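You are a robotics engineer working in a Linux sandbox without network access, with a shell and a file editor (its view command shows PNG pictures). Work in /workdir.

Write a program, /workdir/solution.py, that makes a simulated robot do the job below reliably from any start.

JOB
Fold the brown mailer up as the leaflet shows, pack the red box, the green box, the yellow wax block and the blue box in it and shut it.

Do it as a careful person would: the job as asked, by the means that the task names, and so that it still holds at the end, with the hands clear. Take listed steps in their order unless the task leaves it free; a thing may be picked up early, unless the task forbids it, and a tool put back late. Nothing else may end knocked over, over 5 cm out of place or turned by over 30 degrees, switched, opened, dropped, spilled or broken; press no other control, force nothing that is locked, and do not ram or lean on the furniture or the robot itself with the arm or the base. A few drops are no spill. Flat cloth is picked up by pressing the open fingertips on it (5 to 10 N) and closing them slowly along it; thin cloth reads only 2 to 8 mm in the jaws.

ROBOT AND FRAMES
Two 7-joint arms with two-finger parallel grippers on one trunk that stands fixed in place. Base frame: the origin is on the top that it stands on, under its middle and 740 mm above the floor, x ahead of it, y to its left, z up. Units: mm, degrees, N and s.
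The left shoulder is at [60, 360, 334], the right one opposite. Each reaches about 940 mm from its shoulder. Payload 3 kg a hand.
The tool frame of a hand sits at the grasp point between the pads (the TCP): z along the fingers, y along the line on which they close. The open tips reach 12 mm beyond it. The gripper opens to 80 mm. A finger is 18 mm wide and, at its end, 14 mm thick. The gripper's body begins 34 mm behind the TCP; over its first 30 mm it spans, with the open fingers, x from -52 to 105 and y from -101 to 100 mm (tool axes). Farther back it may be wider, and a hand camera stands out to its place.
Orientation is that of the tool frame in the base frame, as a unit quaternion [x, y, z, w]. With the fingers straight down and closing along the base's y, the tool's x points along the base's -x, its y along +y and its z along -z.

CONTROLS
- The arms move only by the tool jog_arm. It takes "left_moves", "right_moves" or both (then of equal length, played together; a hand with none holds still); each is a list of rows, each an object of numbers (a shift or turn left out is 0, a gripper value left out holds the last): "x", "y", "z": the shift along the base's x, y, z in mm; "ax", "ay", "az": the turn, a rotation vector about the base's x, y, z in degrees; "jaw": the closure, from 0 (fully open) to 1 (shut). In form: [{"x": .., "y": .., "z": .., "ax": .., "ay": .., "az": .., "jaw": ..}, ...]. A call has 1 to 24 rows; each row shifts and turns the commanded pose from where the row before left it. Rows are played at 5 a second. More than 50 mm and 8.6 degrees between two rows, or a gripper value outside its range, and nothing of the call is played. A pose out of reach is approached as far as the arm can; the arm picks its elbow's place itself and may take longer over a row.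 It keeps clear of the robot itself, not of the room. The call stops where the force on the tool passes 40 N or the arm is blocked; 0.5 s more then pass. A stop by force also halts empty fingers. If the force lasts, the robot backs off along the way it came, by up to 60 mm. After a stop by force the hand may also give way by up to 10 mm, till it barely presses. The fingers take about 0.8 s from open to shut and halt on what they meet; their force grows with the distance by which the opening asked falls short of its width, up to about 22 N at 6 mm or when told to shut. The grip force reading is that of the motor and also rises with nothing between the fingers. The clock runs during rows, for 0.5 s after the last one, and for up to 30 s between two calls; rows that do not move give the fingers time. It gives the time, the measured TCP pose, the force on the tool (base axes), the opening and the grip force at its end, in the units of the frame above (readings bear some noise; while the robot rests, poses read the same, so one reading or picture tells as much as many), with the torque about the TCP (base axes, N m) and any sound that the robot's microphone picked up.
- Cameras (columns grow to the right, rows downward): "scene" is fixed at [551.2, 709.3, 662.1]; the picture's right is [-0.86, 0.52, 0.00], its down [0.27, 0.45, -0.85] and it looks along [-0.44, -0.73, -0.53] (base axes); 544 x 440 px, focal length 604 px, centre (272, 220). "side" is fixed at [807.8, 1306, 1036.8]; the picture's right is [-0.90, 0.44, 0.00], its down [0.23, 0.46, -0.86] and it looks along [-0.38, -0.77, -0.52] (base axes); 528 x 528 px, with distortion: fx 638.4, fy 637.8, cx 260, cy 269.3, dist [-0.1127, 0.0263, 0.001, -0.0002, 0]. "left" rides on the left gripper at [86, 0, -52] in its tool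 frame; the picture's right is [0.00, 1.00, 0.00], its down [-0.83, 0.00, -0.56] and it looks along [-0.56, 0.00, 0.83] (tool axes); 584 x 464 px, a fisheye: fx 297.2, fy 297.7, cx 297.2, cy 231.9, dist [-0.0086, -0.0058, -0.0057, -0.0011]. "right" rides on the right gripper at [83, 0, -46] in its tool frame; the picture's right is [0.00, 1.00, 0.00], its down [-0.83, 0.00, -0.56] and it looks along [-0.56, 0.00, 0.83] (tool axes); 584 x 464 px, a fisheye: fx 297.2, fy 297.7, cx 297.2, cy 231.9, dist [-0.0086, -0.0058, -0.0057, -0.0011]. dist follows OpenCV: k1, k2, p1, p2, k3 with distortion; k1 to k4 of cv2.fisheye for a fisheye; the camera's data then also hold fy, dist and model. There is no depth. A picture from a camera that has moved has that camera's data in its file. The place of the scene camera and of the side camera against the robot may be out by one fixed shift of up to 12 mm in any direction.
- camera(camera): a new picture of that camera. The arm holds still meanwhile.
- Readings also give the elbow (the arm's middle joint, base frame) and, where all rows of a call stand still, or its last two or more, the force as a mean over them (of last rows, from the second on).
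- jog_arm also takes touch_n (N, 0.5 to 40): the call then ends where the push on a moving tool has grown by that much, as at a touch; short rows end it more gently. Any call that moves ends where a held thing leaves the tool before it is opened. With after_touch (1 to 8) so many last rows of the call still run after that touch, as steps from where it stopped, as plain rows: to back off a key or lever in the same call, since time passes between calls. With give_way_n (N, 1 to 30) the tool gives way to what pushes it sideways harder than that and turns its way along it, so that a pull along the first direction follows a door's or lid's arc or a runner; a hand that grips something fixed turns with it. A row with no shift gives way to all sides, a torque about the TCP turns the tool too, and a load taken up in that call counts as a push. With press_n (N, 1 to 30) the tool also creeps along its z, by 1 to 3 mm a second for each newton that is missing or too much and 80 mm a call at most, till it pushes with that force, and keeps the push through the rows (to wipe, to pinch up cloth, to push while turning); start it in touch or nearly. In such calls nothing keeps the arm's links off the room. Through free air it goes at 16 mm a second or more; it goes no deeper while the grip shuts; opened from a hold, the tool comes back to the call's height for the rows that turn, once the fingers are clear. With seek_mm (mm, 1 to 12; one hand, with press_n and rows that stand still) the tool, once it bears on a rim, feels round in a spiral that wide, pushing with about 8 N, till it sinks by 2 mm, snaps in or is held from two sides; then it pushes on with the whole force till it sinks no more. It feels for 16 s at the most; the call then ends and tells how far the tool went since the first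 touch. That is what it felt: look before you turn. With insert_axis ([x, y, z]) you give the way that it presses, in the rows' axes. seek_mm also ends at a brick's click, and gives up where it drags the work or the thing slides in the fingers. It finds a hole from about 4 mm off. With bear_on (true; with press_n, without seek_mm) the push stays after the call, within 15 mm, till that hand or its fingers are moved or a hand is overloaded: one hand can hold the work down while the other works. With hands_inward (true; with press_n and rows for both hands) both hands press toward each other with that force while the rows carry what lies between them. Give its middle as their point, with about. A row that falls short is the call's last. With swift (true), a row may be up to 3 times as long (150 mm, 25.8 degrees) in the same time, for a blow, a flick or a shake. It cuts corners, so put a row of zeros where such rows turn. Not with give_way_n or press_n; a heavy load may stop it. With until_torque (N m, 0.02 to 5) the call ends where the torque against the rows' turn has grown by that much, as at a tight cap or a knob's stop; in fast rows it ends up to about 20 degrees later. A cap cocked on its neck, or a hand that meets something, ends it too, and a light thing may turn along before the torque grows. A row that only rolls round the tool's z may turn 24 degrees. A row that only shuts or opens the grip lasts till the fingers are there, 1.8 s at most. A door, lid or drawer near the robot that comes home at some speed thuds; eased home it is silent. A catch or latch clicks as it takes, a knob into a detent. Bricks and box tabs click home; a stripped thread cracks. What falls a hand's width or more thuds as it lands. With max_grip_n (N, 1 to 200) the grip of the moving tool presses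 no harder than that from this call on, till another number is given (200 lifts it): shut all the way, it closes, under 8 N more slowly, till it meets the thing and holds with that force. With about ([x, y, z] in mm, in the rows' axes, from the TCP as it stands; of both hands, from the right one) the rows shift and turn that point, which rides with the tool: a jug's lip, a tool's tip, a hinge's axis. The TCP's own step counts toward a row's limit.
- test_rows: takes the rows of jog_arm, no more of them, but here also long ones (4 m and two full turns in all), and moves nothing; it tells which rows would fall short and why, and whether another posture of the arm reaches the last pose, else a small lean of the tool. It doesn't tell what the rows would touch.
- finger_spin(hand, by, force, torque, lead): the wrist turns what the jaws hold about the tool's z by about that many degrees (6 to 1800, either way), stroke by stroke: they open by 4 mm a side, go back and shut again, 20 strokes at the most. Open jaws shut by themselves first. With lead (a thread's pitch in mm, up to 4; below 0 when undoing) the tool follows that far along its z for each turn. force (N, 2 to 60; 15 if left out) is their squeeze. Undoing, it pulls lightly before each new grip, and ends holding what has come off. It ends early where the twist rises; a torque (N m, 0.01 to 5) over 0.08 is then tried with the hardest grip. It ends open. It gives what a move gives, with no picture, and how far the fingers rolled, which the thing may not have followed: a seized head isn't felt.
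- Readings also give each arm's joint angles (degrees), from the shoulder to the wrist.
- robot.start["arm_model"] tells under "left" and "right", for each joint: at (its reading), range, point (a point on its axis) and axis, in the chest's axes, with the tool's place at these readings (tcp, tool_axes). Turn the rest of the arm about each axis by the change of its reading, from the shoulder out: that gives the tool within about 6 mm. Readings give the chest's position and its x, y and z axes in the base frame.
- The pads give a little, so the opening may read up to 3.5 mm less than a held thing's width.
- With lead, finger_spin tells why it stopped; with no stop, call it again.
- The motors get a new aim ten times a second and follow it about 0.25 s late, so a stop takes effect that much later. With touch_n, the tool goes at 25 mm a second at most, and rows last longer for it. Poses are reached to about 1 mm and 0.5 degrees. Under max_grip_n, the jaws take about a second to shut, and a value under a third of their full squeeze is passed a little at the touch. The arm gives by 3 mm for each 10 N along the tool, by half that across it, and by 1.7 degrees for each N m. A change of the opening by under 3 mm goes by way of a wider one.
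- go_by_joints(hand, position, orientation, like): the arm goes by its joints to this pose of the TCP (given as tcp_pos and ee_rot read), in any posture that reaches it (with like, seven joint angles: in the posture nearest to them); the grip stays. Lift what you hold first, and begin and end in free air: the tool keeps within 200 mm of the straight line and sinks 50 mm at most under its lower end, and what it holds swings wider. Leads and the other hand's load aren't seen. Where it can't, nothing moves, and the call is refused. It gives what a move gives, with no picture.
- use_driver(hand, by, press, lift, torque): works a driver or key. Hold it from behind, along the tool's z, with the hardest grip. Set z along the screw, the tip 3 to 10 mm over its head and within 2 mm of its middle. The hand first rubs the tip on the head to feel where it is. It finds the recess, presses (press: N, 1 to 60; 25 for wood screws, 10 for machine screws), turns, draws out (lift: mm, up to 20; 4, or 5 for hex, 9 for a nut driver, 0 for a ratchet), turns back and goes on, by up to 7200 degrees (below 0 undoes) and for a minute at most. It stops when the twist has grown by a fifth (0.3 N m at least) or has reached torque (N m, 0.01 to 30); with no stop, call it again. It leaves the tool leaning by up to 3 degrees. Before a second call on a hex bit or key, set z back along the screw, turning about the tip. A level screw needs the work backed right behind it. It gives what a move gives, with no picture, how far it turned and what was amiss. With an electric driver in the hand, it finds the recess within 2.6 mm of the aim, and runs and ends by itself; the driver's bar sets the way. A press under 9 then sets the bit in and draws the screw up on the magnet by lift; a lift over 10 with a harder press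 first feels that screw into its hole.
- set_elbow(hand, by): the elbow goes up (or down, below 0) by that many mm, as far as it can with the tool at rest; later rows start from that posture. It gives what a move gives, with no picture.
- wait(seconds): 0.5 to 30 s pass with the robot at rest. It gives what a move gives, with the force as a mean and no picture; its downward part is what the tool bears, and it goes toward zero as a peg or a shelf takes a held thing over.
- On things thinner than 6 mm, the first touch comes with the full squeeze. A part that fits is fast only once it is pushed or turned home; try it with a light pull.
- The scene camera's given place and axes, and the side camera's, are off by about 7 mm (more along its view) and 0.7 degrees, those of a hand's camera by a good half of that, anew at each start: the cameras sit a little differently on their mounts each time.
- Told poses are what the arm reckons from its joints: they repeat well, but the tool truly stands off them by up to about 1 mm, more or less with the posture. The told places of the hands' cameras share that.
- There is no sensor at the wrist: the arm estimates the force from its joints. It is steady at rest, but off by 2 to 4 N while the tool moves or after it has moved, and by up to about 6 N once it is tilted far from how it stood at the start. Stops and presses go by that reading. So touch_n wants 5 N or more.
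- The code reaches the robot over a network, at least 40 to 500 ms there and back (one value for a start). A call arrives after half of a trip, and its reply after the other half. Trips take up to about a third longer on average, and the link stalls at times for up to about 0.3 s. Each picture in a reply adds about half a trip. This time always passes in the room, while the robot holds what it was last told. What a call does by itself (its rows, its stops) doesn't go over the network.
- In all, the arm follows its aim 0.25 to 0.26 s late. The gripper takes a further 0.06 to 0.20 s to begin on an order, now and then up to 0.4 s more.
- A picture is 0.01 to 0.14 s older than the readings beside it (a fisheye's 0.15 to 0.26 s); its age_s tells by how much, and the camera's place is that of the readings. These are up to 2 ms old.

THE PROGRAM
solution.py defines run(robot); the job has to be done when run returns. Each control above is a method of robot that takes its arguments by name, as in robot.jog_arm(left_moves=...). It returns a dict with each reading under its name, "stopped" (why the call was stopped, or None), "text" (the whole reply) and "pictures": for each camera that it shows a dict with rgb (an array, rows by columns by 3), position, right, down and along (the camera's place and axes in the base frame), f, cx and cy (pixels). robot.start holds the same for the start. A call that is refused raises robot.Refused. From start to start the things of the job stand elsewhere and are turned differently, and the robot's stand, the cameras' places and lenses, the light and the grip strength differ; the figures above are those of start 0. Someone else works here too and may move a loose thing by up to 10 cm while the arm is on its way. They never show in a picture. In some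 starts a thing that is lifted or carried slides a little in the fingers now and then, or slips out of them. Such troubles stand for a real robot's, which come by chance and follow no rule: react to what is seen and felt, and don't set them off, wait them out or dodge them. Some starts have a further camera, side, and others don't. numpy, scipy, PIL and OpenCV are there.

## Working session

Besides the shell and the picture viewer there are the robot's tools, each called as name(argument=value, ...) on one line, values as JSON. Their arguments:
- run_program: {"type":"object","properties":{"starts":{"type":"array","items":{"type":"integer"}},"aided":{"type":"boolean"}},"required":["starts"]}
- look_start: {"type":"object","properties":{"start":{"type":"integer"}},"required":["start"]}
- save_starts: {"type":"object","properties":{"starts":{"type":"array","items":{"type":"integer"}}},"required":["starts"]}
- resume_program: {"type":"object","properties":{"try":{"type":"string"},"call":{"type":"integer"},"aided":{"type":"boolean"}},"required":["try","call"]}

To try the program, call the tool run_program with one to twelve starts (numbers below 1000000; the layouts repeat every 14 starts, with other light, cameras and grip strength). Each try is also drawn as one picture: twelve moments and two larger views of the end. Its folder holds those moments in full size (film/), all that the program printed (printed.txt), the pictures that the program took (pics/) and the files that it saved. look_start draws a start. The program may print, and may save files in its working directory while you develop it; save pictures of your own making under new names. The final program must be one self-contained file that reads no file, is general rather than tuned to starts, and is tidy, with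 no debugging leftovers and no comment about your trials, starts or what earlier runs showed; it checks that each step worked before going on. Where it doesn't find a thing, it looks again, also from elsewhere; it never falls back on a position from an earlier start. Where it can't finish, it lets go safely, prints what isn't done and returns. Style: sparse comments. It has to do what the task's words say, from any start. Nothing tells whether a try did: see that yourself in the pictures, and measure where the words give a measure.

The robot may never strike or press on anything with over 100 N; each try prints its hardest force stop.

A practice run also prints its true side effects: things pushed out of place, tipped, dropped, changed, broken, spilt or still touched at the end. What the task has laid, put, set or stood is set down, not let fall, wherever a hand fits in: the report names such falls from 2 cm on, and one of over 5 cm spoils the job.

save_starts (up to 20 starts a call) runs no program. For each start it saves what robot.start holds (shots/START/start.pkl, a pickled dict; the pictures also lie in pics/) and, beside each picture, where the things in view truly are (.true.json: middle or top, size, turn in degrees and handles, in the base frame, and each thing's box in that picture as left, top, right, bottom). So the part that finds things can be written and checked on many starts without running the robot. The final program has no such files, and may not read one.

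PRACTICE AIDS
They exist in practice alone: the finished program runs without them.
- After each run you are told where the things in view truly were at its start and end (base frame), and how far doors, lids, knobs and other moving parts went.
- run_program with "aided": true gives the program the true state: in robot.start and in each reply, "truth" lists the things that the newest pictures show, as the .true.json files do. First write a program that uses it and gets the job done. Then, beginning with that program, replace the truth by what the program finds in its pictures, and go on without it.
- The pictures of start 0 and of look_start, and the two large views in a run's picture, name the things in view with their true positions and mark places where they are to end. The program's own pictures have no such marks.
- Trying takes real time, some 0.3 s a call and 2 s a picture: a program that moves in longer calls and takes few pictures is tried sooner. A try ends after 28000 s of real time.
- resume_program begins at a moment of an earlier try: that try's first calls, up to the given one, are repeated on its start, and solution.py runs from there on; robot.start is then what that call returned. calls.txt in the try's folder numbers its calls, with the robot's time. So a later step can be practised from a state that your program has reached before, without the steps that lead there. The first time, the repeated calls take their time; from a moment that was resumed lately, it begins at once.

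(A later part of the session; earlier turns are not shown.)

```bash
cd /workdir && ls && wc -l *.py
```

```text
__pycache__
a.txt
b.txt
cam.py
col.py
core.py
dev.py
job.py
job_old1.py
kin.py
lib.py
m.sh
mock.py
model.py
mont.py
opt.py
pics
runs
s_all.py
s_fold.py
shots
solution.py
st.py
start0
t.py
v
   22 cam.py
   34 col.py
  415 core.py
  102 dev.py
  484 job.py
  246 job_old1.py
   43 kin.py
   47 lib.py
   54 mock.py
  100 model.py
   10 mont.py
   33 opt.py
   28 s_all.py
   34 s_fold.py
   21 solution.py
   34 st.py
   16 t.py
 1723 total
```

```bash
cd /workdir && cat core.py
```

```text
import cv2
import numpy as np
from scipy.optimize import least_squares
from scipy.spatial import cKDTree
from scipy.spatial.transform import Rotation as Rot

# Everything is reckoned in a frame in which the mailer lies on the -y side: the
# arm on that side is NEAR, the other one FAR. The arms are mirror images.
NEAR, FAR = 0, 1
FLIP = np.array([1.0, -1.0, 1.0])
UP = np.array([0.0, 0.0, 1.0])
TIP = 12.0


class Failed(Exception):
    pass


def vec(*a):
    return np.array(a, float)


def unit(a):
    return a / (np.linalg.norm(a, axis=-1, keepdims=True) + 1e-12)


def sin(a):
    return np.sin(np.radians(a))


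def cos(a):
    return np.cos(np.radians(a))


def wrap(a, period=360.0):
    return (a + period / 2) % period - period / 2


def turn(axis, angle):
    i, j = [(1, 2), (2, 0), (0, 1)][axis]
    R = np.zeros(np.shape(angle) + (3, 3))
    R[..., axis, axis] = 1
    R[..., i, i] = R[..., j, j] = cos(angle)
    R[..., j, i] = sin(angle)
    R[..., i, j] = -R[..., j, i]
    return R


def hand(heading, lean=0.0, toward=0.0):
    """Fingers down, camera toward `heading`, wrist leaning toward `toward`."""
    tilt = turn(2, toward) @ turn(1, lean) @ turn(2, -toward)
    return tilt @ turn(2, heading) @ np.diag([1.0, -1.0, -1.0])


def rotvec(R):
    return Rot.from_matrix(R).as_rotvec(degrees=True)


def mirrored(p, R):
    return p * FLIP, R * np.outer(FLIP, FLIP)


def blend(start, goal, f):
    (p, R, g), (p1, R1, g1) = start, goal
    return p + f * (p1 - p), Rot.from_rotvec(f * rotvec(R1 @ R.T), degrees=True).as_matrix() @ R, g + f * (g1 - g)


def between(start, path, step, angle):
    """Cuts a path of (position, rotation, opening) into short steps."""
    out = []
    for goal in path:
        (p, R, g), (p1, R1, g1) = start, goal
        n = max(1, int(np.ceil(max(np.linalg.norm(p1 - p) / step, np.linalg.norm(rotvec(R1 @ R.T)) / angle,
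                                   abs(g1 - g) / 20) - 1e-6)))
        out += [blend(start, goal, (k + 1) / n) for k in range(n)]
        start = goal
    return out


# ---------------------------------------------------------------- arm model

SHOULDER = vec(60, -360, 334)
OFFSETS = np.array([[0, 0, 0], [0, 0, 0], [0, 0, 316], [82.5, 0, 0], [-82.5, 0, 384], [0, 0, 0],
                    [-88, 0, 207]])
LOW = vec(-164, -99, -164, 6, -164, -33, -209)
HIGH = vec(164, 99, 164, 174, 164, 179, 119)
CAPSULES = [
    (0, (0, 0, -200), (0, 0, -100), 72), (0, (0, -75, 0), (0, 75, 0), 64),
    (0, (0, 0, -130), (0, -70, 0), 60), (1, (0, 70, 0), (0, 0, 130), 57),
    (1, (0, 0, 130), (0, 0, 230), 57), (2, (0, 0, -80), (82, 55, 0), 55),
    (3, (0, -60, 0), (0, 60, 0), 52), (3, (0, -55, 0), (-82, 0, 80), 55),
    (3, (-82, 0, 80), (-82, 0, 170), 57), (4, (0, 30, -200), (0, 85, -120), 35),
    (4, (0, 85, -120), (0, 85, -20), 35), (4, (0, 0, 0), (0, 80, 0), 50),
    (5, (0, 0, 0), (-88, 0, 0), 47), (5, (-88, 0, -40), (-88, 0, 60), 46),
    (6, (0, 0, -132), (0, -85, -132), 24), (6, (0, -80, -56), (0, 80, -56), 23),
    (6, (0, -72, -76), (0, 72, -76), 29), (6, (-34, 0, -60), (-34, 0, -74), 22),
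    (6, (30, 0, -92), (80, 0, -70), 8), (6, (90, 0, -58), (90, 0, -58), 20)]
TRUNK = [((0, 0, 0), (0, 0, 45), 52), ((-85, 0, 110), (30, 0, 110), 30),
         ((0, 0, 110), (-160, 0, 1020), 19), ((-150, 0, 1050), (-150, 0, 1050), 90)]
TRUNK += [((60, y, z), (60, y, z), 102) for y in (-360, 360) for z in (20, 70, 110)]


class Bench:
    """What bounds the work: the middle and facing of the leaflet's foot, and the edge of the goods' board."""
    leaflet, board = (900.0, 0.0, 0.0), (70.0, 0.0)

    @classmethod
    def room(cls, c):
        x, y, z = np.moveaxis(c, -1, 0)
        depth, along, _ = np.moveaxis((c - vec(*cls.leaflet[:2], 0)) @ turn(2, cls.leaflet[2]), -1, 0)
        leaflet = np.maximum.reduce([0.58 * z - 0.81 * depth, np.abs(along) - 215, z - 270])
        beside = np.maximum(cls.board[0] + cls.board[1] * x - y, x - 320)
        goods = np.minimum(np.maximum(beside, z - 12), np.maximum(beside + 20, z - 32))
        return np.minimum.reduce([np.where(z > 5, leaflet, 99), goods, 0.58 * z + 0.81 * (x + 230), max(690, cls.leaflet[0] + 240) - x,
                                  800 - np.abs(y), np.maximum(700 - z, 330 - np.abs(x - 100))])


def beads(a, b, r):
    n = int(np.ceil(np.linalg.norm(np.subtract(b, a)) / (0.8 * r))) + 1
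    return [(*c, r) for c in np.linspace(a, b, n)]


BALLS = np.array([(link, *b) for link, *c in CAPSULES for b in beads(*c)])
BALL_LINK, BALL_R = BALLS[:, 0].astype(int), BALLS[:, 4]
TRUNK_BALLS = np.array([b for c in TRUNK for b in beads(*c)])


def links(q):
    """Origins and axes of the near arm's links; the last is the tool frame."""
    p, R = SHOULDER + np.zeros((len(q), 3)), np.eye(3)
    ps, Rs = [], []
    for i in range(7):
        p = p + R @ OFFSETS[i]
        R = R @ turn(1 if i % 2 else 2, q[:, i])
        ps.append(p)
        Rs.append(R)
    return np.stack(ps, 1), np.stack(Rs, 1)


def tool_pose(arm, q):
    ps, Rs = links(q[None])
    return mirrored(ps[0, 6], Rs[0, 6]) if arm == FAR else (ps[0, 6], Rs[0, 6])


def solve(arm, p, R, q, rounds):
    """Least-motion inverse kinematics from each of the postures q."""
    if arm == FAR:
        p, R = mirrored(p, R)
    for k in range(rounds + 1):
        ps, Rs = links(q)
        e = np.c_[(p - ps[:, 6]) / 300, np.radians(rotvec(R @ Rs[:, 6].transpose(0, 2, 1)))]
        done = np.abs(e).max(1) < 1e-3
        if k == rounds or done.all():
            return q, done
        axes = np.stack([Rs[:, i, :, 1 if i % 2 else 2] for i in range(7)], 1)
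        Jt = np.concatenate([np.cross(axes, ps[:, 6:] - ps) / 300, axes], 2)
        gram = Jt.transpose(0, 2, 1) @ Jt + 1e-3 * np.eye(6)
        dq = np.degrees(Jt @ np.linalg.solve(gram, e[..., None]))[..., 0]
        q = np.clip(q + dq / np.maximum(1, np.abs(dq).max(1, keepdims=True) / 25), LOW, HIGH)


def body(arm, q, gap):
    """Balls that cover the arm, the four on the fingers last."""
    ps, Rs = links(q)
    fingers = [(0, s * (gap / 2 + y), z) for s in (-1, 1) for y, z in ((6, 2), (15, -22))]
    link = np.r_[BALL_LINK, [6] * 4]
    c = ps[:, link] + (Rs[:, link] @ np.r_[BALLS[:, 1:4], fingers][..., None])[..., 0]
    return c * FLIP if arm == FAR else c, np.r_[BALL_R, [11] * 4], link


def gap_between(c, r, c2, r2):
    d2 = (c ** 2).sum(-1)[..., None] + (c2 ** 2).sum(-1)[..., None, :] - 2 * c @ np.swapaxes(c2, -1, -2)
    return (np.sqrt(np.maximum(d2, 0)) - r[:, None] - r2).min((-1, -2))


def clearance(arm, q, gap, others=None, things=None):
    """Least distance from the robot, the bounds of the work space and the things."""
    c, r, link = body(arm, q, gap)
    outer, inner = link >= 5, link <= 1
    d = np.minimum(gap_between(c[:, link >= 2], r[link >= 2], TRUNK_BALLS[:, :3], TRUNK_BALLS[:, 3]),
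                   gap_between(c[:, link >= 4], r[link >= 4], c[:, inner], r[inner]))
    if others is not None:
        d = np.minimum(d, gap_between(c, r + 8 * (link < 6), *others))
    z = c[..., 2]
    d = np.minimum(d, (Bench.room(c) - r).min(1) + 5)
    d = np.minimum(d, (z - r)[:, (link >= 2) & (link < 6)].min(1) - 30)
    if things is not None:
        near = things.query(c[:, link >= 3], distance_upper_bound=120)[0] - r[link >= 3]
        d = np.minimum.reduce([d, near.min(1), (z - r)[:, outer].min(1) - 25])
    return d


def swivel(q):
    """How far the elbow is swung out of the upright plane."""
    return np.degrees(np.arcsin(np.abs(links(q)[1][:, 3, 2, 1])))


def postures(arm, path, others=None, things=None, hint=None):
    """Ways for the arm to follow the path, the best first: (room, joint angles)."""
    x, y, _ = path[0][0] * (FLIP if arm == FAR else 1) - SHOULDER
    seeds = vec(*[(np.degrees(np.arctan2(y, x)) - swing, 15 + abs(swing) / 4, swing, 135, twist, 40, roll)
                  for swing in (-75, -50, -25, 0, 25, 50, 75) for twist in (-50, 0, 50)
                  for roll in (-150, -45, 60)])
    q, ok = solve(arm, *path[0][:2], seeds, 25)
    q = q[ok & (np.abs(q[:, 2]) < 65) & (swivel(q) < 45) & (links(q)[0][:, 3, 2] > 480)]
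    q = q[np.sort(np.unique(np.round(q / 12), axis=0, return_index=True)[1])]
    room, trail = np.full(len(q), 30.0), q[:, None]
    for p, R, g in path[:1] + between(path[0], path[1:], 40, 15):
        if len(q):
            q1, ok = solve(arm, p, R, q, 6)
            ok &= np.abs(q1 - q).max(1) < 40
            slack = (np.minimum(q1 - LOW, HIGH - q1) * vec(2, 2, 2, 6, 2, 2, 2)).min(1)
            room = np.minimum.reduce([room, slack, clearance(arm, q1, g, others)])
            if things is not None:
                c, r, link = body(arm, q1, g)
                upper = (link >= 3) & (link <= 5)
                near = things.query(c[:, upper], distance_upper_bound=100)[0] - r[upper]
                room = np.minimum(room, near.min(1))
            q, room, trail = q1[ok], room[ok], np.concatenate([trail, q1[:, None]], 1)[ok]
    if not len(q):
        return []
    merit = room - 0.15 * (swivel(trail[:, 0]) + swivel(q)) - 0.01 * np.abs(np.diff(trail, axis=1)).sum((1, 2))
    if hint is not None:
        merit -= 0.02 * np.abs(trail[:, 0] - hint).max(1)
    return [(room[i], trail[i]) for i in np.argsort(-merit)]


def route(arm, q0, q1, gap, others, things, margin=24):
    """Postures that lead from q0 to q1 on straight lines in joint space."""
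    ends = clearance(arm, np.array([q0, q1]), gap, others, things)

    def free(a, b):
        q = np.linspace(a, b, int(np.abs(b - a).max() / 2.5) + 2)
        need = np.minimum(margin, np.minimum(ends[0] - 3 + 0.6 * np.abs(q - q0).max(1),
                                             ends[1] - 3 + 0.6 * np.abs(q - q1).max(1)))
        p = links(q)[0][:, 6]
        if (np.linalg.norm(p - np.linspace(p[0], p[-1], len(p)), axis=1).max() > 170
                or p[:, 2].min() < min(p[0, 2], p[-1, 2]) - 40):
            return False
        return all((clearance(arm, q[k::4], gap, others, things) >= need[k::4]).all()
                   for k in range(min(4, len(q))))

    if free(q0, q1):
        return [q1]
    rng = np.random.default_rng(1)
    trees = [[q0]], [[q1]]
    for k in range(500):
        via = q0 + rng.uniform(-0.1, 1.1) * (q1 - q0) + rng.normal(0, rng.uniform(5, 20 + k / 6), 7)
        via = np.clip(via - vec(0, 8, 0, 8, 0, 0, 0), LOW + 6, HIGH - 6)
        if (abs(via[1]) > 50 or swivel(via[None])[0] > 35
                or clearance(arm, via[None], gap, others, things)[0] < 28):
            continue
        joined = []
        for tree in trees:
            nearest = min(tree, key=lambda way: np.abs(way[-1] - via).max())
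            for way in tree[:1] + [nearest] * (len(nearest) > 1):
                if free(way[-1], via):
                    tree.append(way + [via])
                    joined.append(way)
                    break
        if len(joined) == 2:
            return joined[0][1:] + [via] + joined[1][::-1]
    return route(arm, q0, q1, gap, others, things, margin / 2) if margin > 6 else None


# ---------------------------------------------------------------- the robot

class Arms:
    def __init__(self, robot, mirror):
        self.robot, self.reading = robot, robot.start
        self.names = ("left", "right") if mirror else ("right", "left")
        self.flip = FLIP if mirror else np.ones(3)
        self.aim = [(*self.pose(a), self.gap(a)) for a in (NEAR, FAR)]
        self.things, self.pressing, self.heard = None, {}, ""

    def read(self, arm, what):
        return np.array(self.reading[f"{self.names[arm]}_{what}"], float)

    def convert(self, p, R):
        return p * self.flip, R * np.outer(self.flip, self.flip)

    def pose(self, arm):
        return self.convert(self.read(arm, "tcp_pos"), Rot.from_quat(self.read(arm, "ee_rot")).as_matrix())

    def joints(self, arm):
        return self.read(arm, "joint angles")

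    def gap(self, arm):
        return float(self.read(arm, "finger_gap"))

    def force(self, arm):
        return self.read(arm, "ft_force") * self.flip

    def balls(self, arm):
        c, r, _ = body(arm, self.joints(arm)[None], self.gap(arm))
        return c[0], r

    def halted(self):
        self.aim = [(*self.pose(arm), self.aim[arm][2]) for arm in (NEAR, FAR)]

    def wait(self, seconds):
        self.reading = self.robot.wait(seconds=seconds)

    def rows(self, arm, steps):
        rows = []
        for p, R, g in steps:
            shift, swing = self.convert(p - self.aim[arm][0], R @ self.aim[arm][1].T)
            values = [*shift, *rotvec(swing), np.clip(1 - g / 80, 0, 1)]
            rows.append(dict(zip(("x", "y", "z", "ax", "ay", "az", "jaw"), map(float, values))))
            self.aim[arm] = p, R, g
        return rows

    def jog(self, steps, **options):
        moves = {self.names[arm] + "_moves": self.rows(arm, steps[arm]) for arm in steps}
        self.reading = self.robot.jog_arm(**moves, **options)
        self.heard += self.reading["text"]
        why = self.reading["stopped"]
        if why:
            self.halted()
        elif "out of reach" in self.reading["text"]:
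            for arm in steps:
                if np.linalg.norm(self.pose(arm)[0] - self.aim[arm][0]) > 25:
                    why = "fell short"
                self.aim[arm] = (*self.pose(arm), self.aim[arm][2])
        return why

    def together(self, paths, speed=40.0, spin=30.0):
        """Both hands follow their paths, point by point in step."""
        steps, last = [], list(self.aim)
        for goals in zip(*paths):
            n = max(len(between(a, [b], speed / 5, spin / 5)) for a, b in zip(last, goals))
            steps += [[blend(a, b, (k + 1) / n) for a, b in zip(last, goals)] for k in range(n)]
            last = goals
        for k in range(0, len(steps), 24):
            why = self.jog(dict(enumerate(zip(*steps[k:k + 24]))))
            if why:
                raise Failed(f"the arms {why}")

    def move(self, arm, path, speed=100.0, spin=40.0, jolts=0, **options):
        """Follows the path in straight lines, going on after so many jolts; False if a touch ended it."""
        while path:
            path = between(self.aim[arm], path, speed / 5, spin / 5)
            why = self.jog({arm: path[:24]}, **options)
            if not why:
                path = path[24:]
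                continue
            if "as was asked" in why:
                return False
            if "force" not in why or jolts == 0:
                raise Failed(f"the {self.names[arm]} arm {why}")
            if 1 - arm in self.pressing:
                self.press(1 - arm, self.pressing[1 - arm])
            jolts -= 1
            path = path[np.argmin([np.linalg.norm(p - self.aim[arm][0]) for p, _, _ in path[:24]]):]
        return True

    def press(self, arm, force):
        for _ in range(3):
            why = self.jog({arm: [self.aim[arm]] * 7}, press_n=force, bear_on=True, insert_axis=[0, 0, -1])
            self.aim[arm] = (*self.pose(arm), self.aim[arm][2])
            if not why:
                self.pressing[arm] = force
                return
        raise Failed(f"the {self.names[arm]} arm {why}")

    def shift(self, arm, by, gap=None, **options):
        p, R, g = self.aim[arm]
        return self.move(arm, [(p + by, R, g if gap is None else gap)], **options)

    def swing(self, arm, q):
        """Goes to the posture by the joints; a last stretch that they refuse is jogged."""
        line = np.linspace(self.joints(arm), q, 17)
        poses = [(*tool_pose(arm, via), self.aim[arm][2]) for via in line]
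        for k in (16, 14, 12, 8, 0):
            position, axes = self.convert(*poses[k][:2])
            try:
                self.reading = self.robot.go_by_joints(
                    hand=self.names[arm], position=position.tolist(),
                    orientation=Rot.from_matrix(axes).as_quat().tolist(), like=line[k].tolist())
            except self.robot.Refused:
                continue
            self.aim[arm] = poses[k]
            if self.reading["stopped"]:
                self.halted()
                raise Failed(f"the {self.names[arm]} arm {self.reading['stopped']}")
            break
        self.move(arm, poses[k + 1:], speed=200)

    def go(self, arm, q):
        way = route(arm, self.joints(arm), q, self.gap(arm), self.balls(1 - arm), self.things)
        for via in way or []:
            self.swing(arm, via)
        return way is not None

    def approach(self, arm, *paths, carrying=False):
        """Brings the hand to the start of the first path that leaves the arm room, and returns it."""
        options = []
        for path in paths:
            ways = postures(arm, path, self.balls(1 - arm), None if carrying else self.things, self.joints(arm))
            options += [(room - 3 * rank, trail[0], path) for rank, (room, trail) in enumerate(ways[:3]) if room > 0]
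            if ways and ways[0][0] > 15:
                break
        for _, q, path in sorted(options, key=lambda option: -option[0])[:4]:
            if self.go(arm, q):
                if abs(self.aim[arm][2] - path[0][2]) > 1:
                    self.move(arm, path[:1])
                return path
        raise Failed(f"the {self.names[arm]} arm finds no free way")

    def picture(self, camera):
        name = camera if isinstance(camera, str) else self.names[camera]
        return self.framed(self.robot.camera(camera=name)["pictures"][name])

    def framed(self, picture):
        return {**picture, **{k: np.array(picture[k]) * self.flip for k in ("position", "right", "down", "along")}}
```

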